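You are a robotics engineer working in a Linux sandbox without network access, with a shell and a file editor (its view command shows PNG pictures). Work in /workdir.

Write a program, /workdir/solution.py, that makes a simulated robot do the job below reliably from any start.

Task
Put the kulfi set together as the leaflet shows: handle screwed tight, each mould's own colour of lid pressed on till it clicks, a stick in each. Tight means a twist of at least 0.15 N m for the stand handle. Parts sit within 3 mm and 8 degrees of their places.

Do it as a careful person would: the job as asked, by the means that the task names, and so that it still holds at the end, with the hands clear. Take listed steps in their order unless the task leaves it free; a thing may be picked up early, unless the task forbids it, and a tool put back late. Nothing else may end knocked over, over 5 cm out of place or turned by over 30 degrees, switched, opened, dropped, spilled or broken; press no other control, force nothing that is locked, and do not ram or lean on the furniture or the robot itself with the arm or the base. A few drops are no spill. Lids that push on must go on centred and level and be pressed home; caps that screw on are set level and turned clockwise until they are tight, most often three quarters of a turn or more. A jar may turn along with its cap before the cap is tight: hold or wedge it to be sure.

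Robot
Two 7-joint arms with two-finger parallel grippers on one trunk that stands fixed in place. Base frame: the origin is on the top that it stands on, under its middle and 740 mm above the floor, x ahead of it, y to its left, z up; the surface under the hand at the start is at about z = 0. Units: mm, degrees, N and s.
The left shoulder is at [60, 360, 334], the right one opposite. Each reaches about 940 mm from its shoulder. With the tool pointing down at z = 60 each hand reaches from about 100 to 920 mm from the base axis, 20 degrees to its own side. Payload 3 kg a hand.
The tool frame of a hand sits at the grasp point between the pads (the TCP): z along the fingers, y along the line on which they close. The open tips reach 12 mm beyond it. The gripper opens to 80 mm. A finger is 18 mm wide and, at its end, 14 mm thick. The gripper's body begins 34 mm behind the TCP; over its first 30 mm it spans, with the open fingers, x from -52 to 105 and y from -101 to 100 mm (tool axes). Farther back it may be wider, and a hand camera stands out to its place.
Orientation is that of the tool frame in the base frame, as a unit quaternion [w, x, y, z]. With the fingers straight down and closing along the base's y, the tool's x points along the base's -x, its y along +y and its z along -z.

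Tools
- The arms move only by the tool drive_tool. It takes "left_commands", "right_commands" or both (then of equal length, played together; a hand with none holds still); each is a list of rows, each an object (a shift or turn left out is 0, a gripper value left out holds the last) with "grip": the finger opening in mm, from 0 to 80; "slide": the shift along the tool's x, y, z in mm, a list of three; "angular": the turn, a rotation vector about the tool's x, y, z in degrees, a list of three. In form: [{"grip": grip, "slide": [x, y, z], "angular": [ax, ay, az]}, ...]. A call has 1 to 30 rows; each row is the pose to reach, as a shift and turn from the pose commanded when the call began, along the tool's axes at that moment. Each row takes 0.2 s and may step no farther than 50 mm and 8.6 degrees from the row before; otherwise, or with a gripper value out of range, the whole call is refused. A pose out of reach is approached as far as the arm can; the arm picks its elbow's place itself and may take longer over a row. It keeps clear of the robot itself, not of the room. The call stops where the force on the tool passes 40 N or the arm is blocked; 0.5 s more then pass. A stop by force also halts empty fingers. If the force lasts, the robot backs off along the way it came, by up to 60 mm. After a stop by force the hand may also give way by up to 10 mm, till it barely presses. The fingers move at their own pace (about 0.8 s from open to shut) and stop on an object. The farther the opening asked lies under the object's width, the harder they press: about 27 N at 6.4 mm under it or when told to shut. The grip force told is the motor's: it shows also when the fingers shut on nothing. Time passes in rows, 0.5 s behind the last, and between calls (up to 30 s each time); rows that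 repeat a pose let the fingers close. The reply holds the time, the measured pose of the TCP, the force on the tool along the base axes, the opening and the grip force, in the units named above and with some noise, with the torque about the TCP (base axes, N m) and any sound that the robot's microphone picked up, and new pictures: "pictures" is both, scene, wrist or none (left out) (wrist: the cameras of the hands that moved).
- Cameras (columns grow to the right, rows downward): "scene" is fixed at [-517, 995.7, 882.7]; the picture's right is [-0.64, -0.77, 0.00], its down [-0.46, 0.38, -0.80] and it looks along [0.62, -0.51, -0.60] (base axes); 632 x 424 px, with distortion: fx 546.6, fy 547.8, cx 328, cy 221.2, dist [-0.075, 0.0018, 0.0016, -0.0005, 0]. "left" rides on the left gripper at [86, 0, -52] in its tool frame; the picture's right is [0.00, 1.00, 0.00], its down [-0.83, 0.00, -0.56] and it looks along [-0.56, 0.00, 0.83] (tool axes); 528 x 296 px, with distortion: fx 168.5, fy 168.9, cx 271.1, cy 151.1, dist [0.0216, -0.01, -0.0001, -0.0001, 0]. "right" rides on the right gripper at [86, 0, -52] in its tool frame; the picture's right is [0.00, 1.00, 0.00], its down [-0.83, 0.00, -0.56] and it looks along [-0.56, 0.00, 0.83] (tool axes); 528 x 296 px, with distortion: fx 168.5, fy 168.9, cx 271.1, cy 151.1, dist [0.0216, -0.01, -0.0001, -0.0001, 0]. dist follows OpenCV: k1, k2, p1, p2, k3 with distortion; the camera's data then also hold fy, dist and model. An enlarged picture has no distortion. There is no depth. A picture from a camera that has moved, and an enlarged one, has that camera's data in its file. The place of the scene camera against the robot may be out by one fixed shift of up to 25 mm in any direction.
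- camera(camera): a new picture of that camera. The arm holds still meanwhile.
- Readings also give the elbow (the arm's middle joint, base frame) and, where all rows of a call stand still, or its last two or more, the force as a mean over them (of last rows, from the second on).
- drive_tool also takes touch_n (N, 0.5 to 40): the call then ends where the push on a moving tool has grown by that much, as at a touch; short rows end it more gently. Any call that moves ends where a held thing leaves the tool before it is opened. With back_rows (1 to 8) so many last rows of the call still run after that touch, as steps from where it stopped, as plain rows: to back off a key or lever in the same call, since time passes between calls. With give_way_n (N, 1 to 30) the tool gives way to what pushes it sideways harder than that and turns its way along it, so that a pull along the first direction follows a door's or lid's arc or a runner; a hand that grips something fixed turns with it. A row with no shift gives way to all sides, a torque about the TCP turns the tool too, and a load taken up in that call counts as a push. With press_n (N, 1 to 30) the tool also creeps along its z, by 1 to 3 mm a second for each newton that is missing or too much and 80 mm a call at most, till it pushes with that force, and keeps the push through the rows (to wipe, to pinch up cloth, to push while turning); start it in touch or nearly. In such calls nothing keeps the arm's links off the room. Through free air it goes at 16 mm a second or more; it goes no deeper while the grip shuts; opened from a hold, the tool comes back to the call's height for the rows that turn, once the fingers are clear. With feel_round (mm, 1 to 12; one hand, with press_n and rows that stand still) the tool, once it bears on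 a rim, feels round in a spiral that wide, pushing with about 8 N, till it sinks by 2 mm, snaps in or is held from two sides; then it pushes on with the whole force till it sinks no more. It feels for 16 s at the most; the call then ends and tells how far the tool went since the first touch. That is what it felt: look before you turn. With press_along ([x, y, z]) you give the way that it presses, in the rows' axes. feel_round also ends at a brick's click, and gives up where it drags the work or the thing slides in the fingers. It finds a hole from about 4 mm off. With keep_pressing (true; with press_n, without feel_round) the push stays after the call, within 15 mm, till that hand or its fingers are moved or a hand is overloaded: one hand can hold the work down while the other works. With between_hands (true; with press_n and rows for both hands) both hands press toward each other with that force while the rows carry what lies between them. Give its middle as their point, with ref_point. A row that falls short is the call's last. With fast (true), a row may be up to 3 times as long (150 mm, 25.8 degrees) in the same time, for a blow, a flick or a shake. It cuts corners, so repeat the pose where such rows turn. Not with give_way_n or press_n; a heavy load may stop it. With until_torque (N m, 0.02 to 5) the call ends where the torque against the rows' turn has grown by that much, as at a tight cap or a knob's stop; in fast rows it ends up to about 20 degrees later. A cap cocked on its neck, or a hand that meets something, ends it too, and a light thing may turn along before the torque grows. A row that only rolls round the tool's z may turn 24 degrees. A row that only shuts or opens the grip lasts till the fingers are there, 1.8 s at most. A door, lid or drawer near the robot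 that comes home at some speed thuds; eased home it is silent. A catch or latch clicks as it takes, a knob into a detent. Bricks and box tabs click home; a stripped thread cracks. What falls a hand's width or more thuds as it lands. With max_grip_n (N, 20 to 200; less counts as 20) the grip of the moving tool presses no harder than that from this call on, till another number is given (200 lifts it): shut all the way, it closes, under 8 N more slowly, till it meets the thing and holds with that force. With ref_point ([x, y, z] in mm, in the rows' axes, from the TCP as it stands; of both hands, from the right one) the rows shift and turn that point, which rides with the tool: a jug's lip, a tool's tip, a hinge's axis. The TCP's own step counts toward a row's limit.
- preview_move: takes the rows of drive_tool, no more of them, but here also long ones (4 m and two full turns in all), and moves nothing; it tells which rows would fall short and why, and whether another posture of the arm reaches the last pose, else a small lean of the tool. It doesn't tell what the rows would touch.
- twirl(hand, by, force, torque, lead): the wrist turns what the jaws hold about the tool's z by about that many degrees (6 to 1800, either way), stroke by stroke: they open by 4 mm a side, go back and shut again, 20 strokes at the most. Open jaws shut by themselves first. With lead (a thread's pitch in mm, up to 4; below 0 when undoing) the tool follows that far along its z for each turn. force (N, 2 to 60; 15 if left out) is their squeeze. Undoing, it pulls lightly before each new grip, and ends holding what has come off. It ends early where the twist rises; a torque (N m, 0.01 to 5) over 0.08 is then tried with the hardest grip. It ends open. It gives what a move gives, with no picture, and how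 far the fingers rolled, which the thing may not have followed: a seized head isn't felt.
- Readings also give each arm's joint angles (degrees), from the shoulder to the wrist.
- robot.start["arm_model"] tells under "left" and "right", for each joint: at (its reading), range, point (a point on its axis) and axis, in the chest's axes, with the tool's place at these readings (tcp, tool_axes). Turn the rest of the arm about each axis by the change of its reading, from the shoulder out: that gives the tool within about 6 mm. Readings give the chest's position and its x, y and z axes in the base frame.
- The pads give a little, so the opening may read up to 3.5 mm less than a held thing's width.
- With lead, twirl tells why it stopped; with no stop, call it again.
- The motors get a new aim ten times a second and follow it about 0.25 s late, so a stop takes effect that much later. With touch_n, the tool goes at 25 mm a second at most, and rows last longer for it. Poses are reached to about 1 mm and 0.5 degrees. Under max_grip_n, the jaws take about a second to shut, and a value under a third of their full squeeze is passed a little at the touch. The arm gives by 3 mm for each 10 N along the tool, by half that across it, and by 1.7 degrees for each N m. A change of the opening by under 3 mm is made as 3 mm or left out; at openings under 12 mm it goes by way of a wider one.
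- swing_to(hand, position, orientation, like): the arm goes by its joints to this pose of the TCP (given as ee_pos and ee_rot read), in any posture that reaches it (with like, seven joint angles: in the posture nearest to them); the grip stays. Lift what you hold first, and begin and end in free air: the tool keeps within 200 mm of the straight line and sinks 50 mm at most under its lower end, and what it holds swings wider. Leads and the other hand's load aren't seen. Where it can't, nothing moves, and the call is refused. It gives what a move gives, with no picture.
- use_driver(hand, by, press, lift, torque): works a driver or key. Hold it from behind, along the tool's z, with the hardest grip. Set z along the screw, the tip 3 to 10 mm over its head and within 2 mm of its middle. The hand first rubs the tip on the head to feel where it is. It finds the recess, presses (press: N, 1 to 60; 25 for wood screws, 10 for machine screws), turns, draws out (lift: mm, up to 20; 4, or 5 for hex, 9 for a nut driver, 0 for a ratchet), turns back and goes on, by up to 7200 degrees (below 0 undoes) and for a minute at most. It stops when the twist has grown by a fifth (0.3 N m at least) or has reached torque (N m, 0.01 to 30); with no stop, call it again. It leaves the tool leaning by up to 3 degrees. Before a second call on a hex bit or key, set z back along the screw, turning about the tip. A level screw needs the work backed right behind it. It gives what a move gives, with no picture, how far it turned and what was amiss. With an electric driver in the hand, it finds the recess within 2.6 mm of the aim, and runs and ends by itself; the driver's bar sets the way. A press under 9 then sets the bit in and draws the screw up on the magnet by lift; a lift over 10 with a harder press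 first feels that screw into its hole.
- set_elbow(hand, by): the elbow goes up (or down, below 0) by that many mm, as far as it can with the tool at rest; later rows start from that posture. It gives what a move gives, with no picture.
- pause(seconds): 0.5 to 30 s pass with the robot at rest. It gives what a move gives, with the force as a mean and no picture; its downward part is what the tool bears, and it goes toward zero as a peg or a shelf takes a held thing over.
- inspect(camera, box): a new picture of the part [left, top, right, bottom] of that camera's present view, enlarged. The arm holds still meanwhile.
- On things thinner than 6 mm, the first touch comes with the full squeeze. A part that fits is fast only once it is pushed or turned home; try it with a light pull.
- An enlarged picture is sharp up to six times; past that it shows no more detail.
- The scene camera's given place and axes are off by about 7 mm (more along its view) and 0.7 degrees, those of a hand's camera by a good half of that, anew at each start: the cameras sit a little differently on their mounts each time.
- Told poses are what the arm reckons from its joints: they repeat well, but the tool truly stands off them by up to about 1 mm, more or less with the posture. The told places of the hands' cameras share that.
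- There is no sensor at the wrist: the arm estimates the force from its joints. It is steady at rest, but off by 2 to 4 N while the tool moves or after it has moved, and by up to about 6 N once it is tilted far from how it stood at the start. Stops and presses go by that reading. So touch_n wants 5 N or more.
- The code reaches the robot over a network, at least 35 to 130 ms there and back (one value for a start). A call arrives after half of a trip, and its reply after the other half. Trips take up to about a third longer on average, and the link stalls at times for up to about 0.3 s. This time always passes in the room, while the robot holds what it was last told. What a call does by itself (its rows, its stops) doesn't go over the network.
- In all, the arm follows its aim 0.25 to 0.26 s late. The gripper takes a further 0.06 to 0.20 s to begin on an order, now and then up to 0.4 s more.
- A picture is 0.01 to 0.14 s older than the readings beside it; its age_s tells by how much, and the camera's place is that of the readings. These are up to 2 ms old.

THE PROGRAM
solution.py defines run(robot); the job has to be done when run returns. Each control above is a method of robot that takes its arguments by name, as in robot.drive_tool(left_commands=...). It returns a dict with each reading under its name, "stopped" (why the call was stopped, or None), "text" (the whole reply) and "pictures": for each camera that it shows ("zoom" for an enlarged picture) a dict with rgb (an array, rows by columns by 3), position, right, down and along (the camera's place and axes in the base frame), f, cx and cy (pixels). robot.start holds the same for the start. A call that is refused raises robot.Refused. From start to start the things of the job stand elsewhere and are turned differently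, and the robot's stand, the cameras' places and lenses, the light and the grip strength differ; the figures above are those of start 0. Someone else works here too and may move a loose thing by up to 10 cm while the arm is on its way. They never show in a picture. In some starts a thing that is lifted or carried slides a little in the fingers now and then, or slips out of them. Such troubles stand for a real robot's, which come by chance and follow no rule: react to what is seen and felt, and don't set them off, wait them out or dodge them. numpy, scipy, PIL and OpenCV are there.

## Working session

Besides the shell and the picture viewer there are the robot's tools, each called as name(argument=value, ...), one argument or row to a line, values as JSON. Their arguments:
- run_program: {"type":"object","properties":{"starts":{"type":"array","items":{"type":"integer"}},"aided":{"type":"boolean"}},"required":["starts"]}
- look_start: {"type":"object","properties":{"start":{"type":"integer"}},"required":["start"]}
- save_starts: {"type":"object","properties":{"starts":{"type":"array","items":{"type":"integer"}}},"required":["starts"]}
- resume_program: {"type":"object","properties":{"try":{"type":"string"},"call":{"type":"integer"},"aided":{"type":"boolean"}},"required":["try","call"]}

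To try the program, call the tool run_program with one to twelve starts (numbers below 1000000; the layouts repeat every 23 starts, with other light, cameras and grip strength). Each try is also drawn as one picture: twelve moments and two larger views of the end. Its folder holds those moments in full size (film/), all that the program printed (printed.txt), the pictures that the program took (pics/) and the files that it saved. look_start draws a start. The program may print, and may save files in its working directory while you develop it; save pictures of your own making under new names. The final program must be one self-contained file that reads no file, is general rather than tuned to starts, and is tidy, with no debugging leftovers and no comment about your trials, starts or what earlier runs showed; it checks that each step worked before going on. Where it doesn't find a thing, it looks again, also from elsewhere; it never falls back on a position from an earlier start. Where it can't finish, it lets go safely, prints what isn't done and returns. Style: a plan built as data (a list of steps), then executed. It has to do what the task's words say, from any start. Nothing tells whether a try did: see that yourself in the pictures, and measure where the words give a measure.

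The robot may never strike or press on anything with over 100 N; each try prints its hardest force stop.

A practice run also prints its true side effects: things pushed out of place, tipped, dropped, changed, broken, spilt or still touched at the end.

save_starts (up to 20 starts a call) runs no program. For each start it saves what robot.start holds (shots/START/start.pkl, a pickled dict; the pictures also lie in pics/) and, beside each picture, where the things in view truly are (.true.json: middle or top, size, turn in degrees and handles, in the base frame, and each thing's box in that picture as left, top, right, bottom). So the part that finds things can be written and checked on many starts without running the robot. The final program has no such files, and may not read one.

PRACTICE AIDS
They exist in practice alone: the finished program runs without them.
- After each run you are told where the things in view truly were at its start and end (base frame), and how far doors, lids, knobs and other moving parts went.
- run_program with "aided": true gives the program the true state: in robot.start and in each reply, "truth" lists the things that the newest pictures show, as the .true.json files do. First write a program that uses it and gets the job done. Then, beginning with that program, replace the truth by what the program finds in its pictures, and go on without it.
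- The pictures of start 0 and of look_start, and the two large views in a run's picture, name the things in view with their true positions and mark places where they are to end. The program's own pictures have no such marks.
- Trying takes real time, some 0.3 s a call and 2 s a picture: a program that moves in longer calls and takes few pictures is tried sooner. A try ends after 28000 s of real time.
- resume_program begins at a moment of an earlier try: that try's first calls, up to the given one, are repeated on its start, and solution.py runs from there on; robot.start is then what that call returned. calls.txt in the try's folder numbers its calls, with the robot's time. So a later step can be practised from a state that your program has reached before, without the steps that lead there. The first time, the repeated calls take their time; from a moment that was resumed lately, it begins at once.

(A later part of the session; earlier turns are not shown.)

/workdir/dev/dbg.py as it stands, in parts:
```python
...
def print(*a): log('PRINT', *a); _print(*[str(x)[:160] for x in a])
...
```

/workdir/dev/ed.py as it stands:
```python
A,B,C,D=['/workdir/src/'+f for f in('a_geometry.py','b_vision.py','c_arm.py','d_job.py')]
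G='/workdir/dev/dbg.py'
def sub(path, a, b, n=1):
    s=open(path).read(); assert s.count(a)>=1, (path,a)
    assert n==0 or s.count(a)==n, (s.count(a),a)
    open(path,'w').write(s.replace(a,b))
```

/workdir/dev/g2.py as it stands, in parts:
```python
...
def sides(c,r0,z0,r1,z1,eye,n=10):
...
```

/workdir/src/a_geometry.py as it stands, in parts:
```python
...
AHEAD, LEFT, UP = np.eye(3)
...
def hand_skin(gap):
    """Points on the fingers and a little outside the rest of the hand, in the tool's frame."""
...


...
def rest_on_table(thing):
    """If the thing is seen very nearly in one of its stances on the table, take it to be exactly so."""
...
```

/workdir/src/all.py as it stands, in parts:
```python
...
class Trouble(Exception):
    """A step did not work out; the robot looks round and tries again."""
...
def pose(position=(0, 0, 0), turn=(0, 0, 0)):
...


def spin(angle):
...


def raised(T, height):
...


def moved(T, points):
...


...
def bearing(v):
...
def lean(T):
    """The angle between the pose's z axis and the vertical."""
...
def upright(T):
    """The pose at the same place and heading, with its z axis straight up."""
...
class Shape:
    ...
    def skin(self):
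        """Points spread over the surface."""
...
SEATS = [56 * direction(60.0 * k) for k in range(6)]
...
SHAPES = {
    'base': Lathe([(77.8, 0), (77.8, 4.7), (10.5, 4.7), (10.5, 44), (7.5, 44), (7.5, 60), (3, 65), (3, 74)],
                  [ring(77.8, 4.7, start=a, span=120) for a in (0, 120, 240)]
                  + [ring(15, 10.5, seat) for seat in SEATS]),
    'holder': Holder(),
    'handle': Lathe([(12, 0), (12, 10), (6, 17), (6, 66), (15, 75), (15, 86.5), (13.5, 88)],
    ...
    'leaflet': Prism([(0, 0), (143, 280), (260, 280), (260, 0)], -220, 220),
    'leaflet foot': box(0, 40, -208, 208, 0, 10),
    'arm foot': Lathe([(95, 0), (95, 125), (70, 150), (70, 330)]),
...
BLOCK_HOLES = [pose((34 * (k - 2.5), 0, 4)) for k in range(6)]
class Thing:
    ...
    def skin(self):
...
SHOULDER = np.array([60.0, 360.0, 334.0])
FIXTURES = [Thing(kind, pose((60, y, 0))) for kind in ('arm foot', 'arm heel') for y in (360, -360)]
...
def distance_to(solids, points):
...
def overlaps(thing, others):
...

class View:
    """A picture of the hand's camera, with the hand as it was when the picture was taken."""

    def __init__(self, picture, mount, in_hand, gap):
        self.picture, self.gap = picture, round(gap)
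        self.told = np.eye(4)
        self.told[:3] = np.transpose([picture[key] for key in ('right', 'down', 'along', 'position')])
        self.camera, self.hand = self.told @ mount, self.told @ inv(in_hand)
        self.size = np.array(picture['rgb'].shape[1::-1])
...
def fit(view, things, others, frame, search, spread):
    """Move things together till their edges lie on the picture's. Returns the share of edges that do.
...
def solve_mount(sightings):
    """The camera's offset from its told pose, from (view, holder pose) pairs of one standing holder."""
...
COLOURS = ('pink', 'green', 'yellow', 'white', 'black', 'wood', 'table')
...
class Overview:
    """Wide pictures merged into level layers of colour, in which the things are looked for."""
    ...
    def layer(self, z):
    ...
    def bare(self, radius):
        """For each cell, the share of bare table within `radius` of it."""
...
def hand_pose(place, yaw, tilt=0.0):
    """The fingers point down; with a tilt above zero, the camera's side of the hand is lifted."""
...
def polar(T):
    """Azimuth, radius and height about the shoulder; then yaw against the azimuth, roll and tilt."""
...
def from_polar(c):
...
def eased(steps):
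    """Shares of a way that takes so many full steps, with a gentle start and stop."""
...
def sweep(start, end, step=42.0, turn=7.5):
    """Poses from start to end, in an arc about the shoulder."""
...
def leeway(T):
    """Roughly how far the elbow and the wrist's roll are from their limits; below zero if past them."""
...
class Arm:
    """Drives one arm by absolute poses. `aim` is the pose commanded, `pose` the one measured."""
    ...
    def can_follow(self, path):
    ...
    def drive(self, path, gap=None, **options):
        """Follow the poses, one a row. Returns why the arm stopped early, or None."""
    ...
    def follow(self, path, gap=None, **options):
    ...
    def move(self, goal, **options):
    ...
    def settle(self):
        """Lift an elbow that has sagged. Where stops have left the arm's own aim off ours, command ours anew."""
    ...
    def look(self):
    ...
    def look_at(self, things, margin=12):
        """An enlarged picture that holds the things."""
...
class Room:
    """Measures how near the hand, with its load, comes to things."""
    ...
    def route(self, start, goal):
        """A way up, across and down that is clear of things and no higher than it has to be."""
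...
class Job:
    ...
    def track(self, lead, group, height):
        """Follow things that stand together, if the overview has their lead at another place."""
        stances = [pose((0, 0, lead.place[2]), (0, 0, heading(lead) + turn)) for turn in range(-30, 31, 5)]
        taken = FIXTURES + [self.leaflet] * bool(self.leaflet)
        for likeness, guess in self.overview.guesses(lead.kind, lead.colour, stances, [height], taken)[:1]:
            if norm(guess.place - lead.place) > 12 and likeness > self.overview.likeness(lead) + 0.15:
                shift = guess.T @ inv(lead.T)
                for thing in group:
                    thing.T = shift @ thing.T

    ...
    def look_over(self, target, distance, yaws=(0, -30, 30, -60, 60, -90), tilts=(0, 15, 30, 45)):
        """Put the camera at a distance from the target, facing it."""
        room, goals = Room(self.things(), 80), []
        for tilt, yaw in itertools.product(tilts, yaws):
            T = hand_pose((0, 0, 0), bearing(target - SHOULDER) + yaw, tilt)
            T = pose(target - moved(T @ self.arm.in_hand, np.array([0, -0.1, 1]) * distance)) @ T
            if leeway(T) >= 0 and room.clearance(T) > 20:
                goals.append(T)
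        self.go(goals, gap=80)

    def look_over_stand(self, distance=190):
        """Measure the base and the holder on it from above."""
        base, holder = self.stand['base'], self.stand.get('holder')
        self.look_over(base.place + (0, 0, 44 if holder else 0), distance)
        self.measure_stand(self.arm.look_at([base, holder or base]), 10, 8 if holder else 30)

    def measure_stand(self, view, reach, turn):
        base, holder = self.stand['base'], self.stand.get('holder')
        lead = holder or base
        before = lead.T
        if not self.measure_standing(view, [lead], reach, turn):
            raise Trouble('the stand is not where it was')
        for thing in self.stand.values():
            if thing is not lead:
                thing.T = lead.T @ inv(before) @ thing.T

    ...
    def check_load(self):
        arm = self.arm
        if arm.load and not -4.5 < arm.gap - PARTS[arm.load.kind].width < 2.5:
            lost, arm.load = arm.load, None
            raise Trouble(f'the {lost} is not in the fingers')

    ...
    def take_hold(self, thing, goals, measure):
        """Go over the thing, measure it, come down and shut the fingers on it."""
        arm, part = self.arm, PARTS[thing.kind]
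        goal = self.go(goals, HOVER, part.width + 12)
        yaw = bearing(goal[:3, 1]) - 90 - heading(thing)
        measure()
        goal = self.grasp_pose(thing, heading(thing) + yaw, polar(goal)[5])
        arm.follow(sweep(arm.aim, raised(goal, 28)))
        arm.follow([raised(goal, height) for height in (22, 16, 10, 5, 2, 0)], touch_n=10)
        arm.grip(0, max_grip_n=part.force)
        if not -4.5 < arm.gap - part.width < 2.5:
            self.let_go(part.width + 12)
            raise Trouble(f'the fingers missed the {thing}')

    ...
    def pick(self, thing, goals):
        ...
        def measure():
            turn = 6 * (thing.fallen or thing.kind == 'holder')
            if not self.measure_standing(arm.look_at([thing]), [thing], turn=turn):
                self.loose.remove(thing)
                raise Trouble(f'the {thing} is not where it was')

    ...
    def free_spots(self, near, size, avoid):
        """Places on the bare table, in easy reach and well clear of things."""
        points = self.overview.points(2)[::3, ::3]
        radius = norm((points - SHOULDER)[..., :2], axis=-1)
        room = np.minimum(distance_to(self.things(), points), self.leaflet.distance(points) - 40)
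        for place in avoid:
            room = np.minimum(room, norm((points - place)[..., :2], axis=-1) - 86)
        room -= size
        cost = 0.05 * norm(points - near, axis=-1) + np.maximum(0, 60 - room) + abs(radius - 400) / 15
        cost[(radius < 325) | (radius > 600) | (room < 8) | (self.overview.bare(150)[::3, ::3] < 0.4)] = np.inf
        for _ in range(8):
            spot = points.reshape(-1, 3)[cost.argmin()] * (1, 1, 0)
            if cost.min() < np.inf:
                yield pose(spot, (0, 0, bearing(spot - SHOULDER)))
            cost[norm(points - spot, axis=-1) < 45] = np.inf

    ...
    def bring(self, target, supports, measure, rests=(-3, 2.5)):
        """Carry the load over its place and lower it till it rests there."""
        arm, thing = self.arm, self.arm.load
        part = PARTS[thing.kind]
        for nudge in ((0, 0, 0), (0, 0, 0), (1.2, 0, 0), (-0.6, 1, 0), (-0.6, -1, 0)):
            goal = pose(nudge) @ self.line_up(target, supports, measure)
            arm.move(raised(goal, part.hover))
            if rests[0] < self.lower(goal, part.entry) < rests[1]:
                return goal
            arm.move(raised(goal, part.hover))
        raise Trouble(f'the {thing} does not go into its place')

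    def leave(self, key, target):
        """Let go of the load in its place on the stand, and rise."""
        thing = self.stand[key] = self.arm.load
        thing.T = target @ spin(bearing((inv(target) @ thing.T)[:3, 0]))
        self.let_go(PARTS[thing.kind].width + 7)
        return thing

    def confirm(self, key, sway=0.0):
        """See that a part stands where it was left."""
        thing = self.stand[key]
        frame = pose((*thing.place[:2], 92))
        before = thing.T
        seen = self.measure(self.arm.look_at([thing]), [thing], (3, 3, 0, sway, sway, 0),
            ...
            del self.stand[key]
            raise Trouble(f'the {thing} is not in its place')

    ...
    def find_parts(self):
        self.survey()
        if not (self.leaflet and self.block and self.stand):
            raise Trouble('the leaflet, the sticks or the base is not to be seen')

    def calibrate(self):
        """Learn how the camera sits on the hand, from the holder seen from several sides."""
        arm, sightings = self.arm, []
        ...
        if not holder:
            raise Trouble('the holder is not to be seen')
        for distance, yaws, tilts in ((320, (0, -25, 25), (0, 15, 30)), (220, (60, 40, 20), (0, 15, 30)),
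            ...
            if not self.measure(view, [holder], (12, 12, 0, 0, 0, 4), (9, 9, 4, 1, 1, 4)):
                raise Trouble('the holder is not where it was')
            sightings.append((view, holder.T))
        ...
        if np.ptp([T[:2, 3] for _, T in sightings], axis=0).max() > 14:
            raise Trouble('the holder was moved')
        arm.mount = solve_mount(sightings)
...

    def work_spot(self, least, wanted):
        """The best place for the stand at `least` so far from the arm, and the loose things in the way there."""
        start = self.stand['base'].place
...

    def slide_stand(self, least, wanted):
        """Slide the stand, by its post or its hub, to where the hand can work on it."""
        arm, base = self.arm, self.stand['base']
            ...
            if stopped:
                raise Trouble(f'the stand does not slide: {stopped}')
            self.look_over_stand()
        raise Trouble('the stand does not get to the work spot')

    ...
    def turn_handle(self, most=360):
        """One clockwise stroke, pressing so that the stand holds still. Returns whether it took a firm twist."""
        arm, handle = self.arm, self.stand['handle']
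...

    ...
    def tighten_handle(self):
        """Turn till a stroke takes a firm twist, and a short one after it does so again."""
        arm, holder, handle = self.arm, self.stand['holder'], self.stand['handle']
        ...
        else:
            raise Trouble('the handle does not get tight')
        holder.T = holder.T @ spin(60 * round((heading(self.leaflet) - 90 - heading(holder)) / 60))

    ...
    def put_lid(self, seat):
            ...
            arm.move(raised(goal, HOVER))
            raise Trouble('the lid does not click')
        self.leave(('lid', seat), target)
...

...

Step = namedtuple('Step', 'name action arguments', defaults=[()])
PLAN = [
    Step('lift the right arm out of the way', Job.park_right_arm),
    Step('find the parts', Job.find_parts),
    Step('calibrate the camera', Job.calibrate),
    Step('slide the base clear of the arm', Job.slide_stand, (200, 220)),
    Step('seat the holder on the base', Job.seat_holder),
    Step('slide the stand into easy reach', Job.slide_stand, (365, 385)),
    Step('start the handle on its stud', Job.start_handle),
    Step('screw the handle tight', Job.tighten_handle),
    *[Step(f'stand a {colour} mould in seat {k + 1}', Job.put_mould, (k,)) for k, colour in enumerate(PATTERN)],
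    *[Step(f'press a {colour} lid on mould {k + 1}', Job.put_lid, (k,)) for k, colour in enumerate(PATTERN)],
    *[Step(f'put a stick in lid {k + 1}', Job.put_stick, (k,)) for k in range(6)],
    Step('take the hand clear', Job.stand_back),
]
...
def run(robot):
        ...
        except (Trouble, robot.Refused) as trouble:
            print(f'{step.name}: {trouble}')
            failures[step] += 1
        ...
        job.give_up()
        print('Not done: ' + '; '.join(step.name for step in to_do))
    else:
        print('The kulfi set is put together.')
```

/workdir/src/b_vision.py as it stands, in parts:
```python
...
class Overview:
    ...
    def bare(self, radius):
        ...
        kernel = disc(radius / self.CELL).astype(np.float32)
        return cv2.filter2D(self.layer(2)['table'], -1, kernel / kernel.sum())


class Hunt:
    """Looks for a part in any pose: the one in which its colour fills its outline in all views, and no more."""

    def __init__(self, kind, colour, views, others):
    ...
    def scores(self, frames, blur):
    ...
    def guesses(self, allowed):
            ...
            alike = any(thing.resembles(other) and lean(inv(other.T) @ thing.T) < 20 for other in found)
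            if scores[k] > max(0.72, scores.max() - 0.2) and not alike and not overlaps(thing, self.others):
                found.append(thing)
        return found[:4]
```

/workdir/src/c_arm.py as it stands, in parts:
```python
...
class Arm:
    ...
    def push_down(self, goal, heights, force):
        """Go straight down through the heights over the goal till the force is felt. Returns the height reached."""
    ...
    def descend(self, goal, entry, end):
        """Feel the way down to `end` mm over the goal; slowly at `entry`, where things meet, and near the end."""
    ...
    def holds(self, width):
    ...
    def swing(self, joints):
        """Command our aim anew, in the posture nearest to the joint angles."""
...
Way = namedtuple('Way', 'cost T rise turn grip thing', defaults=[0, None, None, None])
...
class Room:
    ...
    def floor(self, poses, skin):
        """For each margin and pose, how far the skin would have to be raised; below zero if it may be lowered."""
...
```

```bash
cd /workdir; cat > src/d_job.py <<'E'
# -------------------------------------------------------------------------------------- the job

class Grip:
    """A pose of the hand on a part.

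    The fingertips must reach `depth` below the grasp point. A part so held has to be put down and taken
    anew `moves` times before it can be fitted: once upright, before that on its side, before that upside down.
    """

    def __init__(self, T, width, depth, moves):
        self.T, self.width, self.depth, self.moves = T, width, depth, moves


def grips(height, width, tilts, fits=(), depth=8.5, yaw=0):
    """Grips across a part's axis, with the hand tilted against the part; `fits` are the tilts that can fit it."""
    return [Grip(hand_pose(height * UP, yaw, 0, tilt), width, depth,
                 0 if tilt in fits else 1 if -36 <= tilt <= 63 else 2 if -126 <= tilt <= 153 else 3) for tilt in tilts]


FROM_ABOVE, FROM_BELOW = range(-99, 100, 9), [*range(-171, -116, 9), *range(117, 181, 9)]
FROM_ASIDE = [*range(-126, -53, 9), *range(54, 127, 9)]
GRIPS = {
    'base': grips(44, 21, FROM_ABOVE),
    'holder': grips(20, 28, FROM_ABOVE, range(-36, 55), yaw=30),
    'handle': grips(82, 30, FROM_ABOVE, [0]) + grips(6, 27, FROM_BELOW),
    'mould': grips(84, 37.5, FROM_ABOVE, range(-30, 31)) + grips(8, 28, FROM_BELOW),
    'lid': grips(25, 13.6, [0], [0], 11) + grips(17, 43.8, FROM_ABOVE) + grips(-2, 43.8, FROM_BELOW)
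    + [Grip(pose((20, 0, 6.5), (0, -90, 0)) @ spin(side), 13, 9, 2) for side in (-90, 90)],
    'stick': grips(104, 6, range(-126, 127, 9), range(-54, 64), 1.8) + grips(70, 6, FROM_ASIDE, range(-54, 64), 1.8),
}
Part = namedtuple('Part', 'force hover entry rests slack sag', defaults=[0, 0, (-3, 2.5), 0, 12])
PARTS = {  # the grip's force; how far over its place a part is measured, first meets anything, may come to rest,
    # and may be let go; how far it may slide down in the fingers
    'base': Part(40),
    'holder': Part(40, 55, 30),
    'handle': Part(40, 50, 6),
    'mould': Part(20, 85, 42),
    'lid': Part(30, 45, 11, (-2, 5), sag=8),
    'stick': Part(20, 125, 90, (-8, 55), slack=45, sag=30),
}
SEARCHES = [  # the poses in which a thing may stand, and the heights at which it is looked for
    ('base', [pose()], [2]),
    ('holder', spin(np.arange(0, 60, 5)), [2]),
    ('block', spin(np.arange(0, 180, 3)), [38]),
    ('handle', [pose()], [8, 38, 80]),
    ('mould', [pose()], [8, 38, 80]),
    ('lid', [pose()], [8]),
]
PATTERN = ('pink', 'green', 'yellow') * 2  # anticlockwise, from the seat on the leaflet's right
KIT = Counter([('base', 'white'), ('holder', 'white'), ('block', 'wood'), ('handle', 'black')]
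              + [(kind, colour) for kind in ('mould', 'lid') for colour in PATTERN] + [('stick', 'wood')] * 6)
HOLDER_ON_BASE, HANDLE_ON_STUD, HANDLE_HOME, MOULD_ON_BASE, LID_ON_MOULD, STICK_IN_LID = 44, 70, 66, 6, 75, -71
STATIONS = [(70, 340, 320, 0, 0, 35), (30, 400, 320, 0, 0, 15), (5, 340, 320, 0, 0, 38),
            (-40, 400, 320, 0, 0, 15), (-62, 340, 320, 0, 0, 35), (-62, 340, 320, -70, 0, 20)]
MORE_STATIONS = [(-45, 500, 340, -30, 0, 20), (-25, 290, 300, 0, 0, 45), (0, 460, 360, 0, 0, 15),
                 (40, 290, 300, 0, 0, 45), (50, 480, 320, 0, 0, 15), (85, 330, 300, 0, 0, 35)]
NUDGES = [(0, 0, 0), (0, 0, 0), (1, 0, 0), (-1, 0, 0), (0, 1, 0), (0, -1, 0)]
HOVER, PRESS = 60, 7
DETOUR = 20  # the cost of putting a part down and taking it anew
LIKELY, SURE = 0.25, 0.25  # the likeness of a good guess, and the quality of a good fit


def equal_turns(kind, step):
    """Turns that leave a part looking as it did."""
    turns = spin(np.arange(0, 360, 60 if kind == 'holder' else step))
    return np.r_[turns, turns @ SHAPES[kind].stances[2]] if kind == 'stick' else turns


class Job:
    def __init__(self, robot):
        self.robot, self.arm = robot, Arm(robot, 'left')
        self.leaflet = self.block = self.overview = None
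        self.stand = {}  # the base and what is fitted on it, by kind or by (kind, seat)
        self.loose = []
        self.leads = []  # where the part last handled came from and was to go
        self.calibrated, self.turned = False, 0

    # ---- moving

    def things(self, but=()):
        known = FIXTURES + [self.leaflet, self.block, *self.stand.values(), *self.loose]
        return [thing for thing in known if thing and thing not in but]

    def go(self, ways, hover=0):
        """Go over the first of the ways that the arm can both get over and come down to, and return it."""
        arm, room, tried = self.arm, Room(self.things()), []
        load = (moved(arm.hold, arm.load.shape.skin[:500]), PARTS[arm.load.kind].sag) if arm.load else ()
        for way in ways:
            if any(norm((way.T - T) * (1, 1, 1, 0.01)) < 0.3 for T in tried):
                continue
            path = room.route(arm.aim, raised(way.T, max(hover, way.rise)), arm.gap, *load)
            if path and arm.can_follow(path + [raised(way.T, way.rise)]):
                arm.follow(path)
                arm.settle()
                return way
            tried.append(way.T)
            if len(tried) == 20:
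                break
        raise Trouble('there is no way there')

    def open_to(self, gap):
        if abs(self.arm.gap - gap) > 3 and self.arm.grip(gap):
            raise Trouble('the fingers met something')

    def look_over(self, target, distance, yaws=(0, -30, 30, -60, 60, -90)):
        """Put the camera at a distance from the target, facing it."""
        room, turns, ways = Room(self.things()), spin(bearing(target - SHOULDER) + np.array(yaws)), []
        for tilt in (0, 15, 30, 45):
            T = hand_pose((0, 0, 0), 0, 0, tilt)
            T = pose(-moved(T @ self.arm.in_hand, np.array([0, -0.1, 1]) * distance)) @ T
            ways += room.ways(pose(target), turns, T, 80, 90, 0, target + 25 * UP)
        self.go(ranked(ways))
        self.open_to(80)

    # ---- taking stock

    def look_round(self, stations):
        arm, views = self.arm, []
        for station in sorted(stations, reverse=polar(arm.aim)[0] > 0):
            try:
                self.go([Way(0, from_polar(station))])
            except Trouble:
                continue
            self.open_to(80)
            if abs(arm.joints[2]) > 45:
                arm.swing([-station[0], -15, 0, 135, 0, 60 + station[5], station[3]])
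            views.append(arm.look())
        if not views:
            raise Trouble('the arm cannot look round')
        return views

    def survey(self):
        """Look round from above and take stock; look again from elsewhere if anything is missing."""
        views, decoys = [], []
        for stations in (STATIONS, MORE_STATIONS):
            views += self.look_round(stations)
            self.overview = Overview(views)
            self.arm.table = self.overview.table
            if self.calibrated:
                self.check_stock()
                self.search(decoys)
            else:
                self.take_stock()
            if not self.missing():
                return

    def missing(self):
        return KIT - Counter((thing.kind, thing.colour) for thing in self.things())

    def standing_guesses(self):
        """Where in the overview the missing things may stand, the likeliest first."""
        guesses = [guess for kind, stances, heights in SEARCHES for colour in COLOURS if self.missing()[kind, colour]
                   for guess in self.overview.guesses(kind, colour, stances, heights, self.things())]
        return [thing for likeness, thing in sorted(guesses, key=lambda guess: -guess[0]) if likeness >= LIKELY]

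    def take_stock(self):
        """Find the things in the overview, as they were laid out."""
        self.block, self.stand, self.loose = None, {}, []
        feet = self.overview.guesses('leaflet foot', 'white', spin(np.arange(-90, 91, 3)), [2], FIXTURES)
        self.leaflet = Thing('leaflet', feet[0][1].T) if feet else None
        for thing in self.standing_guesses():
            if not self.missing()[thing.kind, thing.colour] or overlaps(thing, self.things()):
                continue
            if thing.kind == 'base':
                self.stand['base'] = thing
            elif thing.kind == 'block':
                self.block = thing
                self.loose += [Thing('stick', thing.T @ hole, 'wood') for hole in BLOCK_HOLES]
            else:
                self.loose.append(thing)

    def track(self, lead, group, height):
        """Follow things that stand together, if the overview has their lead at another place."""
        stances = pose(lead.place[2] * UP) @ spin(lead.heading + np.arange(-25, 26, 5))
        guesses = self.overview.guesses(lead.kind, lead.colour, stances, [height], FIXTURES + [self.leaflet])
        for likeness, guess in guesses[:1]:
            if norm(guess.place - lead.place) > 8 and likeness > self.overview.likeness(lead) + 0.15:
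                shift = guess.T @ inv(lead.T)
                for thing in group:
                    thing.T = shift @ thing.T

    def check_stock(self):
        """Follow the stand and the block if they were moved; forget the parts that no longer stand where they did."""
        lead = self.stand.get('holder', self.stand['base'])
        self.track(lead, self.stand.values(), lead.place[2] + 2)
        sticks = [thing for thing in self.loose if thing.kind == 'stick' and thing.stands]
        self.track(self.block, [self.block, *sticks], 38)
        self.loose = [thing for thing in self.loose
                      if thing in sticks or not thing.stands or self.overview.likeness(thing) >= LIKELY]

    def search(self, decoys):
        """Examine the places where the missing parts may be, till they are found. `decoys` are known to be false."""
        def within_reach(points):
            radius = norm((points - SHOULDER)[:, :2], axis=1)
            return (radius < 800) & (self.leaflet.distance(points) > 0) & self.overview.on_table(points)

        def guesses():
            for kind, colour in self.missing():
                for _ in range(self.missing()[kind, colour]):
                    yield from Hunt(kind, colour, self.overview.views, self.things()).guesses(within_reach)
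            yield from self.leads
            yield from self.standing_guesses()

        for guess in guesses():
            if self.missing()[guess.kind, guess.colour] and not any(map(guess.resembles, decoys + self.things())):
                found = self.examine(guess)
                if found and not any(map(found.resembles, self.things())):
                    self.loose.append(found)
                else:
                    decoys.append(guess)

    def examine(self, guess):
        """Look closely, from several sides, at where a part may be. Returns the part as it lies, or None."""
        views, others = [], self.things()
        for yaws in ((70, 50, 30), (0, -20, 20), (-70, -50, -90), (-150, -125)):
            try:
                self.look_over(guess.middle, 210, yaws)
                views.append(self.arm.look_at([guess], 25))
            except Trouble:
                continue
        return identify(guess, views, others) if views else None

    # ---- measuring

    def measure(self, view, thing, search, spread, frame=None):
        """Fit a thing to a picture; it stays where it was if the picture doesn't show it."""
        others = [other for other in self.things() + [self.arm.load] if other and other is not thing]
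        quality, T = fit([view], thing, others, pose(thing.middle) if frame is None else frame, search, spread)
        if quality >= SURE:
            thing.T = T
        return quality >= SURE

    def measure_resting(self, view, thing, reach, turn):
        return self.measure(view, thing, (reach, reach, 0, 0, 0, turn), (reach, reach, 0.4, 0.02, 0.02, turn + 0.01))

    def measure_stand(self, view, reach, turn):
        lead = self.stand.get('holder', self.stand['base'])
        before = lead.T
        if not self.measure_resting(view, lead, reach, turn):
            raise Trouble('the stand is not where it was')
        for thing in self.stand.values():
            if thing is not lead:
                thing.T = lead.T @ inv(before) @ thing.T

    def look_over_stand(self):
        """Measure the base and the holder on it from above."""
        base, holder = self.stand['base'], self.stand.get('holder')
        self.look_over((holder or base).place, 190)
        self.measure_stand(self.arm.look_at([base, holder or base]), 12, 8 if holder else 30)

    def check_load(self):
        arm = self.arm
        if not arm.holds(arm.width):
            lost, arm.load = arm.load, None
            raise Trouble(f'the {lost} is not in the fingers')

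    def measure_load(self):
        """Find how the load sits in the fingers now, as far as the camera shows it; it may have slid or swung."""
        arm, thing = self.arm, self.arm.load
        frame = arm.pose @ spin(np.degrees(np.arctan2(arm.hold[0, 2], arm.hold[2, 2])), LEFT)
        twist = 3 if thing.kind == 'holder' else 0
        attempts = [(12, (3, 1, 5, 0, 5, twist), (1.2, 0.4, 2, 0.4, 1.5, twist + 0.01)),
                    (70, (9, 0, 18, 0, 32, 0), (5, 0.4, 9, 0.4, 12, twist + 0.01))]
        if thing.kind == 'stick':  # seen from the hand, a swing looks just like a slide, which is the likelier
            attempts[0] = 25, (1.5, 1, 30, 0, 0, 0), (1, 0.4, 8, 0.4, 0.5, 0.01)
        for margin, search, spread in attempts:
            self.check_load()
            view = arm.look_at([thing], margin)
            if self.measure(view, thing, search, spread, frame):
                arm.hold = inv(view.hand) @ thing.T
                return

    # ---- handling

    def grasps(self, thing, but=()):
        """The ways to take hold of a thing, the cheapest first."""
        room, turns, ways = Room(self.things(but=[thing, *but])), equal_turns(thing.kind, 12), []
        if thing.kind != 'holder':
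            turns = spin(bearing(thing.T[2])) @ turns
        for rank, grip in enumerate(GRIPS[thing.kind]):
            tips = abs((thing.T @ turns @ grip.T)[:, 2, :3]) @ (9, 0, 11.5)
            ways += [way._replace(cost=way.cost + rank / 15, grip=grip, thing=thing) for way in
                     room.ways(thing.T, turns, grip.T, grip.width + 12, tips - grip.depth, HOVER, thing.middle)]
        return ranked(ways)

    @staticmethod
    def placings(room, kind, hold, width, target, slack=None):
        """The ways to bring a part, so held, to the target, the cheapest first."""
        part = PARTS[kind]
        return room.ways(target, equal_turns(kind, 6), inv(hold), width + 7, part.slack if slack is None else slack,
                         part.hover, target[:3, 3] + (part.entry + 5) * UP)

    def take_hold(self, ways, measure):
        """Go over a thing, measure it, feel the way down and shut the fingers on it. Returns the way taken."""
        arm, way = self.arm, self.go(ways, HOVER)
        thing, width = way.thing, way.grip.width
        self.open_to(width + 12)
        measure(thing)
        goal = raised(thing.T @ way.turn @ way.grip.T, way.rise)
        height = arm.descend(goal, min(50, thing.skin[:, 2].max() + 15 - goal[2, 3]), -1.5)
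        if height > 3:
            raise Trouble(f'the fingers met something over the {thing}')
        arm.follow([raised(goal, height + 1.2)] * 2)
        if arm.grip(0, max_grip_n=PARTS[thing.kind].force) or not arm.holds(width):
            raise Trouble(f'the fingers missed the {thing}')
        return way

    def let_go(self, gap, rise=HOVER):
        self.arm.load = None
        self.arm.grip(gap)
        self.arm.move(raised(self.arm.aim, rise))

    def pick(self, ways):
        """Take up a loose part. It is forgotten as soon as the hand is over it, to be found anew if this fails."""
        arm = self.arm

        def measure(thing):
            self.loose.remove(thing)
            self.leads = self.leads[:1] + [Thing(thing.kind, thing.T, thing.colour)]
            turn = 0 if thing.stands and thing.kind != 'holder' else 6
            if not self.measure_resting(arm.look_at([thing], 16), thing, 8, turn):
                raise Trouble(f'the {thing} is not where it was')

        way = self.take_hold(ways, measure)
        arm.load, arm.width, arm.hold = way.thing, way.grip.width, inv(arm.pose) @ way.thing.T
        arm.hold[1, 3] = inv(way.grip.T)[1, 3]
        arm.move(raised(arm.aim, 55 if way.thing.kind == 'stick' else 20), 12)
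        self.check_load()
        return way

    def free_spots(self, near, size, avoid):
        """Places on the bare table, in easy reach and well clear of things."""
        points = self.overview.points(2)[::3, ::3]
        radius = norm((points - SHOULDER)[..., :2], axis=-1)
        room = np.minimum(distance_to(self.things(), points), self.leaflet.distance(points) - 40)
        for place in avoid:
            room = np.minimum(room, norm((points - place)[..., :2], axis=-1) - 86)
        room -= size
        cost = 0.05 * norm(points - near, axis=-1) + np.maximum(0, 70 - room) + abs(radius - 400) / 15
        cost[(radius < 325) | (radius > 600) | (room < 8) | (self.overview.bare(150)[::3, ::3] < 0.4)] = np.inf
        for _ in range(5):
            spot = points.reshape(-1, 3)[cost.argmin()] * (1, 1, 0)
            if cost.min() < np.inf:
                yield pose(spot, (0, 0, bearing(spot - SHOULDER)))
            cost[norm(points - spot, axis=-1) < 60] = np.inf

    def set_down(self, avoid=()):
        """Put the load on a free spot of the table, so that the next grasp gets it nearer to being fitted."""
        arm, thing, room = self.arm, self.arm.load, Room(self.things())
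        shape = thing.shape

        def ways(choosy):
            for stance in (1, 0) if thing.kind == 'stick' else (0, 1, 2):
                lying = stance == 1
                for spot in self.free_spots(thing.middle, max(shape.radius, lying * shape.height / 2), avoid):
                    targets = spot @ spin(np.arange(0, 360 if lying else 1, 30)) @ shape.stances[stance]
                    options = [self.placings(room, thing.kind, arm.hold, arm.width, T, 4) for T in targets]
                    for way in ranked(way for option in options for way in option[:1 if lying else 20])[:20:2]:
                        then = self.grasps(Thing(thing.kind, way.T @ arm.hold)) if choosy else []
                        if not choosy or any(w.grip.moves <= stance and w.cost < DETOUR for w in then):
                            yield way

        self.measure_load()
        way = self.go(itertools.chain(ways(True), ways(False)), 30)
        arm.descend(way.T, 18, way.rise or -10)
        self.check_load()
        thing.T = way.T @ arm.hold
        self.loose.append(thing)
        self.let_go(arm.width + 12)

    def fetch(self, kind, colour, target, supports=()):
        """Take up a part so that it can be fitted at the target, by way of free spots if need be. Strays come first."""
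        arm, self.leads = self.arm, [Thing(kind, target, colour)]
        for _ in range(6):
            room, ways = Room(self.things(but=supports)), []

            @functools.lru_cache(None)
            def cost_of_fitting(grip):
                placings = [] if grip.moves else self.placings(room, kind, inv(grip.T), grip.width, target)
                return placings[0].cost if placings else DETOUR * (1 + max(1, grip.moves))

            for thing in self.loose:
                if (thing.kind, thing.colour) == (kind, colour):
                    ways += [way._replace(cost=way.cost + cost_of_fitting(way.grip) + 9 * DETOUR * thing.stands)
                             for way in self.grasps(thing)]
            if not ways:
                raise Trouble(f'no {self.leads[0]} can be taken')
            way = self.pick(ranked(ways))
            if not way.grip.moves and self.placings(Room(self.things(but=supports)), kind, arm.hold, arm.width, target):
                return
            self.set_down()
        raise Trouble(f'the {self.leads[0]} cannot be brought to its place')

    def line_up(self, target, supports, measure):
        """Hold the load over its place and measure both. Returns the hand's pose that puts it there, and its rise."""
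        arm, kind = self.arm, self.arm.load.kind
        part = PARTS[kind]
        for _ in range(3):
            ways = self.placings(Room(self.things(but=supports)), kind, arm.hold, arm.width, target())
            if kind == 'handle':
                ways.sort(key=lambda way: abs(polar(way.T)[3] - 50))
            way = self.go(ways, part.hover)
            self.measure_load()
            measure()
            goal = target() @ way.turn @ inv(arm.hold)
            if lean(inv(way.T) @ goal) < 3 and norm((goal - way.T)[:3, 3]) < 8:
                return goal, way.rise
        raise Trouble(f'the {arm.load} does not stay put in the fingers')

    def bring(self, target, supports, measure):
        """Carry the load over its place and lower it till it rests there. Returns the hand's pose for that place."""
        arm, thing = self.arm, self.arm.load
        part = PARTS[thing.kind]
        for nudge in NUDGES:
            goal, rise = self.line_up(target, supports, measure)
            goal = pose(moved(spin(bearing(goal[:3, 1]) - 90), np.array(nudge)) * (3 if part.slack else 1.2)) @ goal
            arm.move(raised(goal, part.hover))
            height = arm.descend(goal, part.entry, rise or -7)
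            self.check_load()
            if part.rests[0] < height < part.rests[1]:
                return goal
            arm.move(raised(goal, max(part.hover, height + 15)), 20)
        raise Trouble(f'the {thing} does not go into its place')

    def leave(self, key, target):
        """Let go of the load in its place on the stand, and rise."""
        self.stand[key], self.arm.load.T = self.arm.load, target
        self.let_go(self.arm.width + 7)

    def confirm(self, key, sway=0.0):
        """See that a part stands where it was left."""
        thing = self.stand[key]
        frame, before = pose((*thing.place[:2], 92)), thing.T
        seen = self.measure(self.arm.look_at([thing]), thing, (3, 3, 0, sway, sway, 0),
                            (1.5, 1.5, 0.7, sway + 0.4, sway + 0.4, 0.01), frame)
        if not seen or norm((inv(frame) @ thing.T @ inv(before) @ frame)[:3, 3]) > 3.5:
            del self.stand[key]
            raise Trouble(f'the {thing} is not in its place')

    # ---- the steps

    def park_right_arm(self):
        arm = Arm(self.robot, 'right')
        for goal in (np.r_[arm.aim[:2, 3], 430], np.array([295, -275, 700])):
            way = goal - arm.aim[:3, 3]
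            arm.follow(pose(np.outer(eased(norm(way) / 45), way)) @ arm.aim)

    def find_parts(self):
        self.survey()
        if not (self.leaflet and self.block and self.stand):
            raise Trouble('the leaflet, the sticks or the base is not to be seen')

    def calibrate(self):
        """Learn how the camera sits on the hand, from the holder seen from several sides."""
        arm, sightings = self.arm, []
        holder = next((thing for thing in self.loose if thing.kind == 'holder'), None)
        if not holder:
            raise Trouble('the holder is not to be seen')
        for distance, yaws in ((320, (0, -25, 25)), (220, (60, 40)), (220, (0, -20, 20)), (220, (-75, -55, -95)),
                               (220, (-140, -120))):
            self.look_over(holder.place, distance, yaws)
            view = arm.look_at([holder], 16)
            if not self.measure(view, holder, (12, 12, 0, 0, 0, 4), (9, 9, 4, 1, 1, 4)):
                raise Trouble('the holder is not where it was')
            sightings.append((view, holder.T))
            holder.T = upright(raised(holder.T, -holder.place[2]))
        if np.ptp([T[:2, 3] for _, T in sightings], axis=0).max() > 14:
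            raise Trouble('the holder was moved')
        arm.mount = solve_mount(sightings)
        self.overview = Overview([View(old.picture, arm.mount, arm.in_hand, old.gap) for old in self.overview.views])
        self.take_stock()
        if not (self.leaflet and self.block and self.stand):
            raise Trouble('the leaflet, the sticks or the base is not to be seen')
        self.calibrated = True

    def work_spot(self, least, wanted):
        """The best place for the stand at `least` so far from the arm, and the loose things in the way there."""
        start = self.stand['base'].place
        movable = [thing for thing in self.loose if thing.kind != 'stick']
        points = self.overview.points(2)[::2, ::2].reshape(-1, 3)
        radius = norm((points - SHOULDER)[:, :2], axis=1)
        keep = (radius > least) & (radius < 515) & (self.overview.bare(150)[::2, ::2].ravel() > 0.3)
        keep &= norm(points - start, axis=1) < 400
        points, radius = points[keep], radius[keep]
        ways = start + (0, 0, 2) + np.linspace(0.2, 1, 17)[:, None, None] * (points - start) * (1, 1, 0)
        blocked = np.array([t.distance(ways).min(0) < (83 if t.kind == 'holder' else 93) for t in movable])
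        cost = 60 * blocked.sum(0) + 0.03 * norm(points - start, axis=1) + 0.2 * np.maximum(0, wanted - radius)
        cost += 0.6 * np.maximum(0, 150 - self.leaflet.distance(points))
        cost += sum(0.4 * np.maximum(0, (125 if t.kind == 'lid' else 105) - t.distance(points))
                    for t in self.loose if t.kind != 'holder')
        for thing in self.things(but=[*self.stand.values(), *movable]):
            cost += 1000 * (thing.distance(ways).min(0) < min(88, thing.distance(start + (0, 0, 2)) - 1))
        best = cost.argmin()
        return points[best] * (1, 1, 0), [thing for thing, hit in zip(movable, blocked[:, best]) if hit]

    def slide_stand(self, least, wanted):
        """Slide the stand, by its post or its hub, to where the hand can work on it."""
        arm, base = self.arm, self.stand['base']
        top = self.stand.get('holder', base)
        self.look_over_stand()
        if norm((base.place - SHOULDER)[:2]) > wanted:
            return
        spot, in_the_way = self.work_spot(least, wanted)
        for thing in in_the_way:
            self.pick([way for way in self.grasps(thing) if way.grip.moves <= 1])
            self.set_down(avoid=np.linspace(base.place, spot, 9))
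        room = Room(self.things(but=[base, top]))

        def share_of_way(T):
            steps = pose(np.outer(np.linspace(0.1, 1, 10), (spot - base.place) * (1, 1, 0))) @ T
            reach = np.minimum(leeway(steps), leeway(raised(steps, HOVER)))
            return np.cumprod((room.floor(steps, hand_skin(44))[1] < 0) & (reach > 0)).mean()

        for _ in range(4):
            if norm((spot - base.place)[:2]) < 8:
                return
            ways = [way._replace(cost=way.cost - 10 * share_of_way(way.T)) for way in self.grasps(top, [base])[:30]]
            way = self.take_hold(ranked(ways), lambda thing: self.measure_stand(arm.look_at([thing]), 6, 4))
            shift, before = (spot - base.place) * (1, 1, 0) * share_of_way(arm.aim), arm.pose
            stopped = arm.drive(pose(np.outer(eased(norm(shift) / 14), shift)) @ raised(arm.aim, 1))
            for thing in {base, top}:
                thing.T = pose((arm.pose - before)[:3, 3] * (1, 1, 0)) @ thing.T
            self.let_go(way.grip.width + 12)
            if stopped:
                raise Trouble(f'the stand does not slide: {stopped}')
            self.look_over_stand()
        raise Trouble('the stand does not get to the work spot')

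    def seat_holder(self):
        base = self.stand['base']
        if 'holder' not in self.stand:
            self.look_over_stand()
            target = raised(base.T, HOLDER_ON_BASE)
            self.fetch('holder', 'white', target, [base])
            self.bring(lambda: target, [base], lambda: None)
            self.leave('holder', target)
        self.look_over_stand()

    def turn_handle(self, most=360):
        """One clockwise stroke, pressing so that the stand holds still. Returns whether it took a firm twist."""
        arm, handle = self.arm, self.stand['handle']
        start, axis = arm.aim, pose(handle.place)
        arm.follow(raised(start, -np.array([2, 4.5, PRESS])))
        rest, stroke = arm.twist, min(most, polar(start)[3] + 160)
        angles = stroke * eased(stroke / (8.3 if stroke > 60 else 3))
        stopped = arm.drive(raised(axis @ spin(-angles) @ inv(axis) @ start, -PRESS - angles / 360), until_torque=0.33)
        firm = 'torque' in stopped if stopped else arm.twist - rest > 0.22
        self.turned += polar(start)[3] - polar(arm.pose)[3]
        if not stopped:
            arm.follow([raised(arm.aim, PRESS)])
        height = max(HANDLE_HOME, HANDLE_ON_STUD - self.turned / 360)
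        handle.T = raised(self.stand['holder'].T, height - HOLDER_ON_BASE)
        self.let_go(42, 35)
        return firm

    def start_handle(self):
        arm, holder = self.arm, self.stand['holder']

        def target():
            return raised(holder.T, HANDLE_ON_STUD - HOLDER_ON_BASE)

        if 'handle' not in self.stand:
            self.fetch('handle', 'black', target(), [holder])
            self.bring(target, [holder], lambda: self.measure_stand(arm.look_at([holder]), 6, 3))
            self.stand['handle'], arm.load = arm.load, None
            self.turn_handle()

    def tighten_handle(self):
        """Turn till a stroke takes a firm twist, and a short one after it does so again."""
        arm, holder, handle = self.arm, self.stand['holder'], self.stand['handle']
        yaw, firm = bearing(handle.place - SHOULDER) + 68, 0
        for _ in range(16):
            self.go([Way(0, hand_pose(handle.place + 82 * UP, yaw))], 35)
            self.open_to(42)
            self.measure_stand(arm.look_at([holder, handle]), 6, 30)
            if firm == 2:
                break
            goal = hand_pose(handle.place + 82 * UP, yaw)
            arm.follow(sweep(arm.aim, raised(goal, 20)) + [raised(goal, height) for height in (12, 5, 0)])
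            if arm.grip(0, max_grip_n=PARTS['handle'].force) or not arm.holds(30):
                raise Trouble('the fingers missed the handle')
            firm = firm + 1 if self.turn_handle(20 if firm else 360) else 0
        else:
            raise Trouble('the handle does not get tight')
        holder.T = holder.T @ spin(60 * round((self.leaflet.heading - 90 - holder.heading) / 60))

    def put_mould(self, seat):
        holder = self.stand['holder']

        def target():
            return holder.T @ pose(SEATS[seat] + (MOULD_ON_BASE - HOLDER_ON_BASE) * UP)

        if ('mould', seat) not in self.stand:
            self.fetch('mould', PATTERN[seat], target())
            self.bring(target, (), lambda: self.measure_stand(self.arm.look_at([holder]), 6, 3))
            self.leave(('mould', seat), target())
        self.confirm(('mould', seat))

    def put_on(self, kind, colour, support, height, supports):
        """Bring a lid or a stick to its place on the part that takes it. Returns the hand's pose and the part's."""
        def target():
            return pose(support.top + (height - support.shape.height) * UP)

        def measure():
            if not self.measure(self.arm.look_at([support]), support, (4, 4, 0, 0, 0, 0),
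                                (2, 2, 0.4, 0.2, 0.2, 0.01), pose(support.top)):
                raise Trouble('the stand is not where it was')

        self.fetch(kind, colour, target(), supports)
        return self.bring(target, supports, measure), target()

    def put_lid(self, seat):
        arm, mould, clicks = self.arm, self.stand['mould', seat], self.arm.clicks
        if ('lid', seat) in self.stand:
            return
        goal, target = self.put_on('lid', PATTERN[seat], mould, LID_ON_MOULD, [mould])
        for force in (20, 28):
            if arm.clicks == clicks:
                arm.push_down(goal, arm.aim[2, 3] - goal[2, 3] - np.arange(1, 17), force)
        if arm.clicks == clicks:
            arm.move(raised(goal, HOVER), 20)
            raise Trouble('the lid does not click')
        self.leave(('lid', seat), target)

    def put_stick(self, seat):
        if ('stick', seat) not in self.stand:
            _, target = self.put_on('stick', 'wood', self.stand['lid', seat], STICK_IN_LID, ())
            self.leave(('stick', seat), target)
        self.confirm(('stick', seat), sway=4)

    def stand_back(self):
        self.go(Way(0, from_polar(station)) for station in STATIONS[1:])

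    # ---- when things go wrong

    def free_the_hand(self):
        """Put down what is in the fingers, or open them if they carry nothing, and rise."""
        arm = self.arm
        if arm.load:
            arm.grip(0)
        if arm.load and arm.holds(arm.width):
            arm.drive(sweep(arm.aim, raised(arm.aim, 15), 12))
            self.set_down()
        else:
            arm.load = None
            arm.grip(min(80, arm.gap + 10))
        arm.drive(sweep(arm.aim, raised(arm.aim, np.clip(230 - arm.aim[2, 3], 0, 90))))

    def recover(self):
        self.free_the_hand()
        self.survey()
        if self.calibrated:
            self.look_over_stand()

    def give_up(self):
        for action in (self.free_the_hand, self.stand_back):
            try:
                action()
            except (Trouble, self.robot.Refused) as trouble:
                print(trouble)


# ------------------------------------------------------------------------------------- the plan

Step = namedtuple('Step', 'name action arguments', defaults=[()])
PLAN = [
    Step('lift the right arm out of the way', Job.park_right_arm),
    Step('find the parts', Job.find_parts),
    Step('calibrate the camera', Job.calibrate),
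    Step('slide the base clear of the arm', Job.slide_stand, (200, 220)),
    Step('seat the holder on the base', Job.seat_holder),
    Step('slide the stand into easy reach', Job.slide_stand, (365, 385)),
    Step('start the handle on its stud', Job.start_handle),
    Step('screw the handle tight', Job.tighten_handle),
    *[Step(f'stand a {colour} mould in seat {k + 1}', Job.put_mould, (k,)) for k, colour in enumerate(PATTERN)],
    *[Step(f'press a {colour} lid on mould {k + 1}', Job.put_lid, (k,)) for k, colour in enumerate(PATTERN)],
    *[Step(f'put a stick in lid {k + 1}', Job.put_stick, (k,)) for k in range(6)],
    Step('take the hand clear', Job.stand_back),
]
TRIES = 8


def run(robot):
    job, to_do, failures = Job(robot), list(PLAN), 0
    while to_do and failures < TRIES:
        step = to_do[0]
        try:
            if failures:
                job.recover()
            step.action(job, *step.arguments)
            to_do, failures = to_do[1:], 0
        except (Trouble, robot.Refused) as trouble:
            print(f'{step.name}: {trouble}')
            failures += 1
    if to_do:
        job.give_up()
        print('Not done: ' + '; '.join(step.name for step in to_do))
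    else:
        print('The kulfi set is put together.')
E
python3 - <<'E'
import sys; sys.path.insert(0,'/workdir/dev')
from ed import *
sub(B,"""        return cv2.filter2D(self.layer(2)['table'], -1, kernel / kernel.sum())
""","""        return cv2.filter2D(self.layer(2)['table'], -1, kernel / kernel.sum())

    def on_table(self, points):
        cells = ((points[:, :2] - (self.X[0, 0], self.Y[0, 0])) / self.CELL).astype(int)
        return self.bare(150)[tuple(np.clip(cells, 0, np.array(self.X.shape) - 1).T)] > 0.25
""")
sub(B,"""            if scores[k] > max(0.72, scores.max() - 0.2) and not alike and not overlaps(thing, self.others):
                found.append(thing)
        return found[:4]
""","""            if scores[k] > max(0.72, scores.max() - 0.2) and not alike and distance_to(self.others, thing.middle) > -2:
                found.append(thing)
        return found[:4]


def identify(guess, views, others):
    \"\"\"The part as it truly lies, from enlarged pictures of where it is guessed to be; None if they don't show it.\"\"\"
    kind, colour, shape = guess.kind, guess.colour, guess.shape
    hunted = Hunt(kind, colour, views, others).guesses(lambda points: norm(points - guess.middle, axis=1) < 80)
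    trials = [guess.T] + [thing.T @ end for thing in hunted for end in shape.stances[:1 if kind == 'stick' else 3:2]]
    turn, twist, centre = 300 / max(shape.bounds.max(), 40), 4 * (kind == 'holder'), pose(shape.height / 2 * UP)
    quality, T = max((fit(views, Thing(kind, T, colour), others, T @ centre, (1.5, 1.5, 3, turn, turn, twist),
                          (3, 3, 3, turn, turn, twist + 0.01)) for T in trials), key=lambda result: result[0])
    thing = Thing(kind, T, colour)
    rest_on_table(thing)
    return thing if quality >= SURE else None
""")
sub(D,"LIKELY, SURE = 0.25, 0.25  # the likeness of a good guess, and the quality of a good fit\n","")
sub(B,"class View:","LIKELY, SURE = 0.25, 0.25  # the least likeness of a good guess, and the least quality of a good fit\n\n\nclass View:")
E
dev/build final; python3 -c "
import time; t=time.time()
import sys; sys.path.insert(0,'src')
from all import *
print(time.time()-t); print(len(hand_skin(30)), time.time()-t, {k:len(g) for k,g in GRIPS.items()})"; cp old/all.py /tmp/old_all.py
```

```text
1592 src/all.py
0.7373688220977783
4464 0.7511160373687744 {'base': 23, 'holder': 23, 'handle': 38, 'mould': 38, 'lid': 41, 'stick': 47}
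```

```bash
cd /workdir; ls shots; ls shots/0/pics; cat shots/0/pics/000_scene.true.json | head -c 900; echo; python3 - <<'E'
import json,glob,collections
for s in range(23):
    seen={}
    for f in glob.glob(f'shots/{s}/pics/*.true.json'):
        for t in json.load(open(f)): seen[(t['name'],tuple(round(x) for x in t['centre']))]=t
    print(s,dict(collections.Counter(k[0] for k in seen)))
E
```

```text
0
1
10
11
12
13
14
15
16
17
18
19
2
20
21
22
3
4
5
6
7
8
9
000_left.json
000_left.png
000_left.true.json
000_right.json
000_right.png
000_right.true.json
000_scene.json
000_scene.png
000_scene.true.json
{"time_s": 0.0, "things": [{"name": "kulfi stand base", "centre": [261.0, 387.0, 37.0], "size": [158.0, 158.0, 74.0], "yaw": -85.0, "tilt": 0, "foot_top_z": [0.0, 74.0], "box": [282, 247, 348, 294]}, {"name": "mould holder", "centre": [452.0, 387.0, 11.0], "size": [172.0, 157.0, 22.0], "yaw": -84.0, "tilt": 0, "foot_top_z": [0.0, 22.0], "box": [236, 213, 301, 254]}, {"name": "kulfi mould", "centre": [273.0, 545.0, 43.0], "size": [38.0, 38.0, 85.0], "yaw": -53.0, "tilt": 0, "foot_top_z": [0.0, 85.0], "box": [245, 264, 263, 303]}, {"name": "kulfi mould", "centre": [390.0, 527.0, 43.0], "size": [38.0, 38.0, 85.0], "yaw": -71.0, "tilt": 0, "foot_top_z": [0.0, 85.0], "box": [223, 236, 241, 272]}, {"name": "bamboo stick", "centre": [106.0, 197.0, 67.0], "size": [6.0, 6.0, 125.0], "yaw": -103.0, "tilt": 0, "foot_top_z": [4.0, 129.0], "box": [417, 226, 424, 259]}, {"name": "kulfi mould", "centreTraceback (most recent call last):
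  File "<stdin>", line 5, in <module>
TypeError: string indices must be integers, not 'str'
```

```bash
cd /workdir; ls runs/016_start0 runs/015_start2; python3 - <<'E'
import pickle,glob
for f in sorted(glob.glob('runs/*/debug.pkl')):
    D=pickle.load(open(f,'rb')); print(f, list(D) if isinstance(D,dict) else type(D), len(D.get('stocks',[])) if isinstance(D,dict) else '')
E
```

```text
runs/015_start2:
calls.txt
film
film.png
log.txt
pics
printed.txt
solution.py
views.pkl

runs/016_start0:
calls.txt
film
film.png
log.txt
pics
printed.txt
solution.py
views.pkl
runs/017_start1/debug.pkl ['fits', 'stocks'] 5
runs/017_start19/debug.pkl ['fits', 'stocks'] 5
runs/017_start3/debug.pkl ['fits', 'stocks'] 8
runs/017_start5/debug.pkl ['fits', 'stocks'] 6
runs/018_start1/debug.pkl ['fits', 'stocks'] 5
runs/018_start19/debug.pkl ['fits', 'stocks'] 5
runs/018_start3/debug.pkl ['fits', 'stocks'] 5
runs/018_start5/debug.pkl ['fits', 'stocks'] 5
runs/019_start1/debug.pkl ['fits', 'stocks'] 4
runs/019_start19/debug.pkl ['fits', 'stocks'] 4
runs/019_start3/debug.pkl ['fits', 'stocks'] 6
runs/019_start5/debug.pkl ['fits', 'stocks'] 4
runs/020_start1/debug.pkl ['fits', 'stocks'] 39
runs/020_start19/debug.pkl ['fits', 'stocks'] 19
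runs/020_start3/debug.pkl ['fits', 'stocks'] 23
runs/020_start5/debug.pkl ['fits', 'stocks'] 2
```

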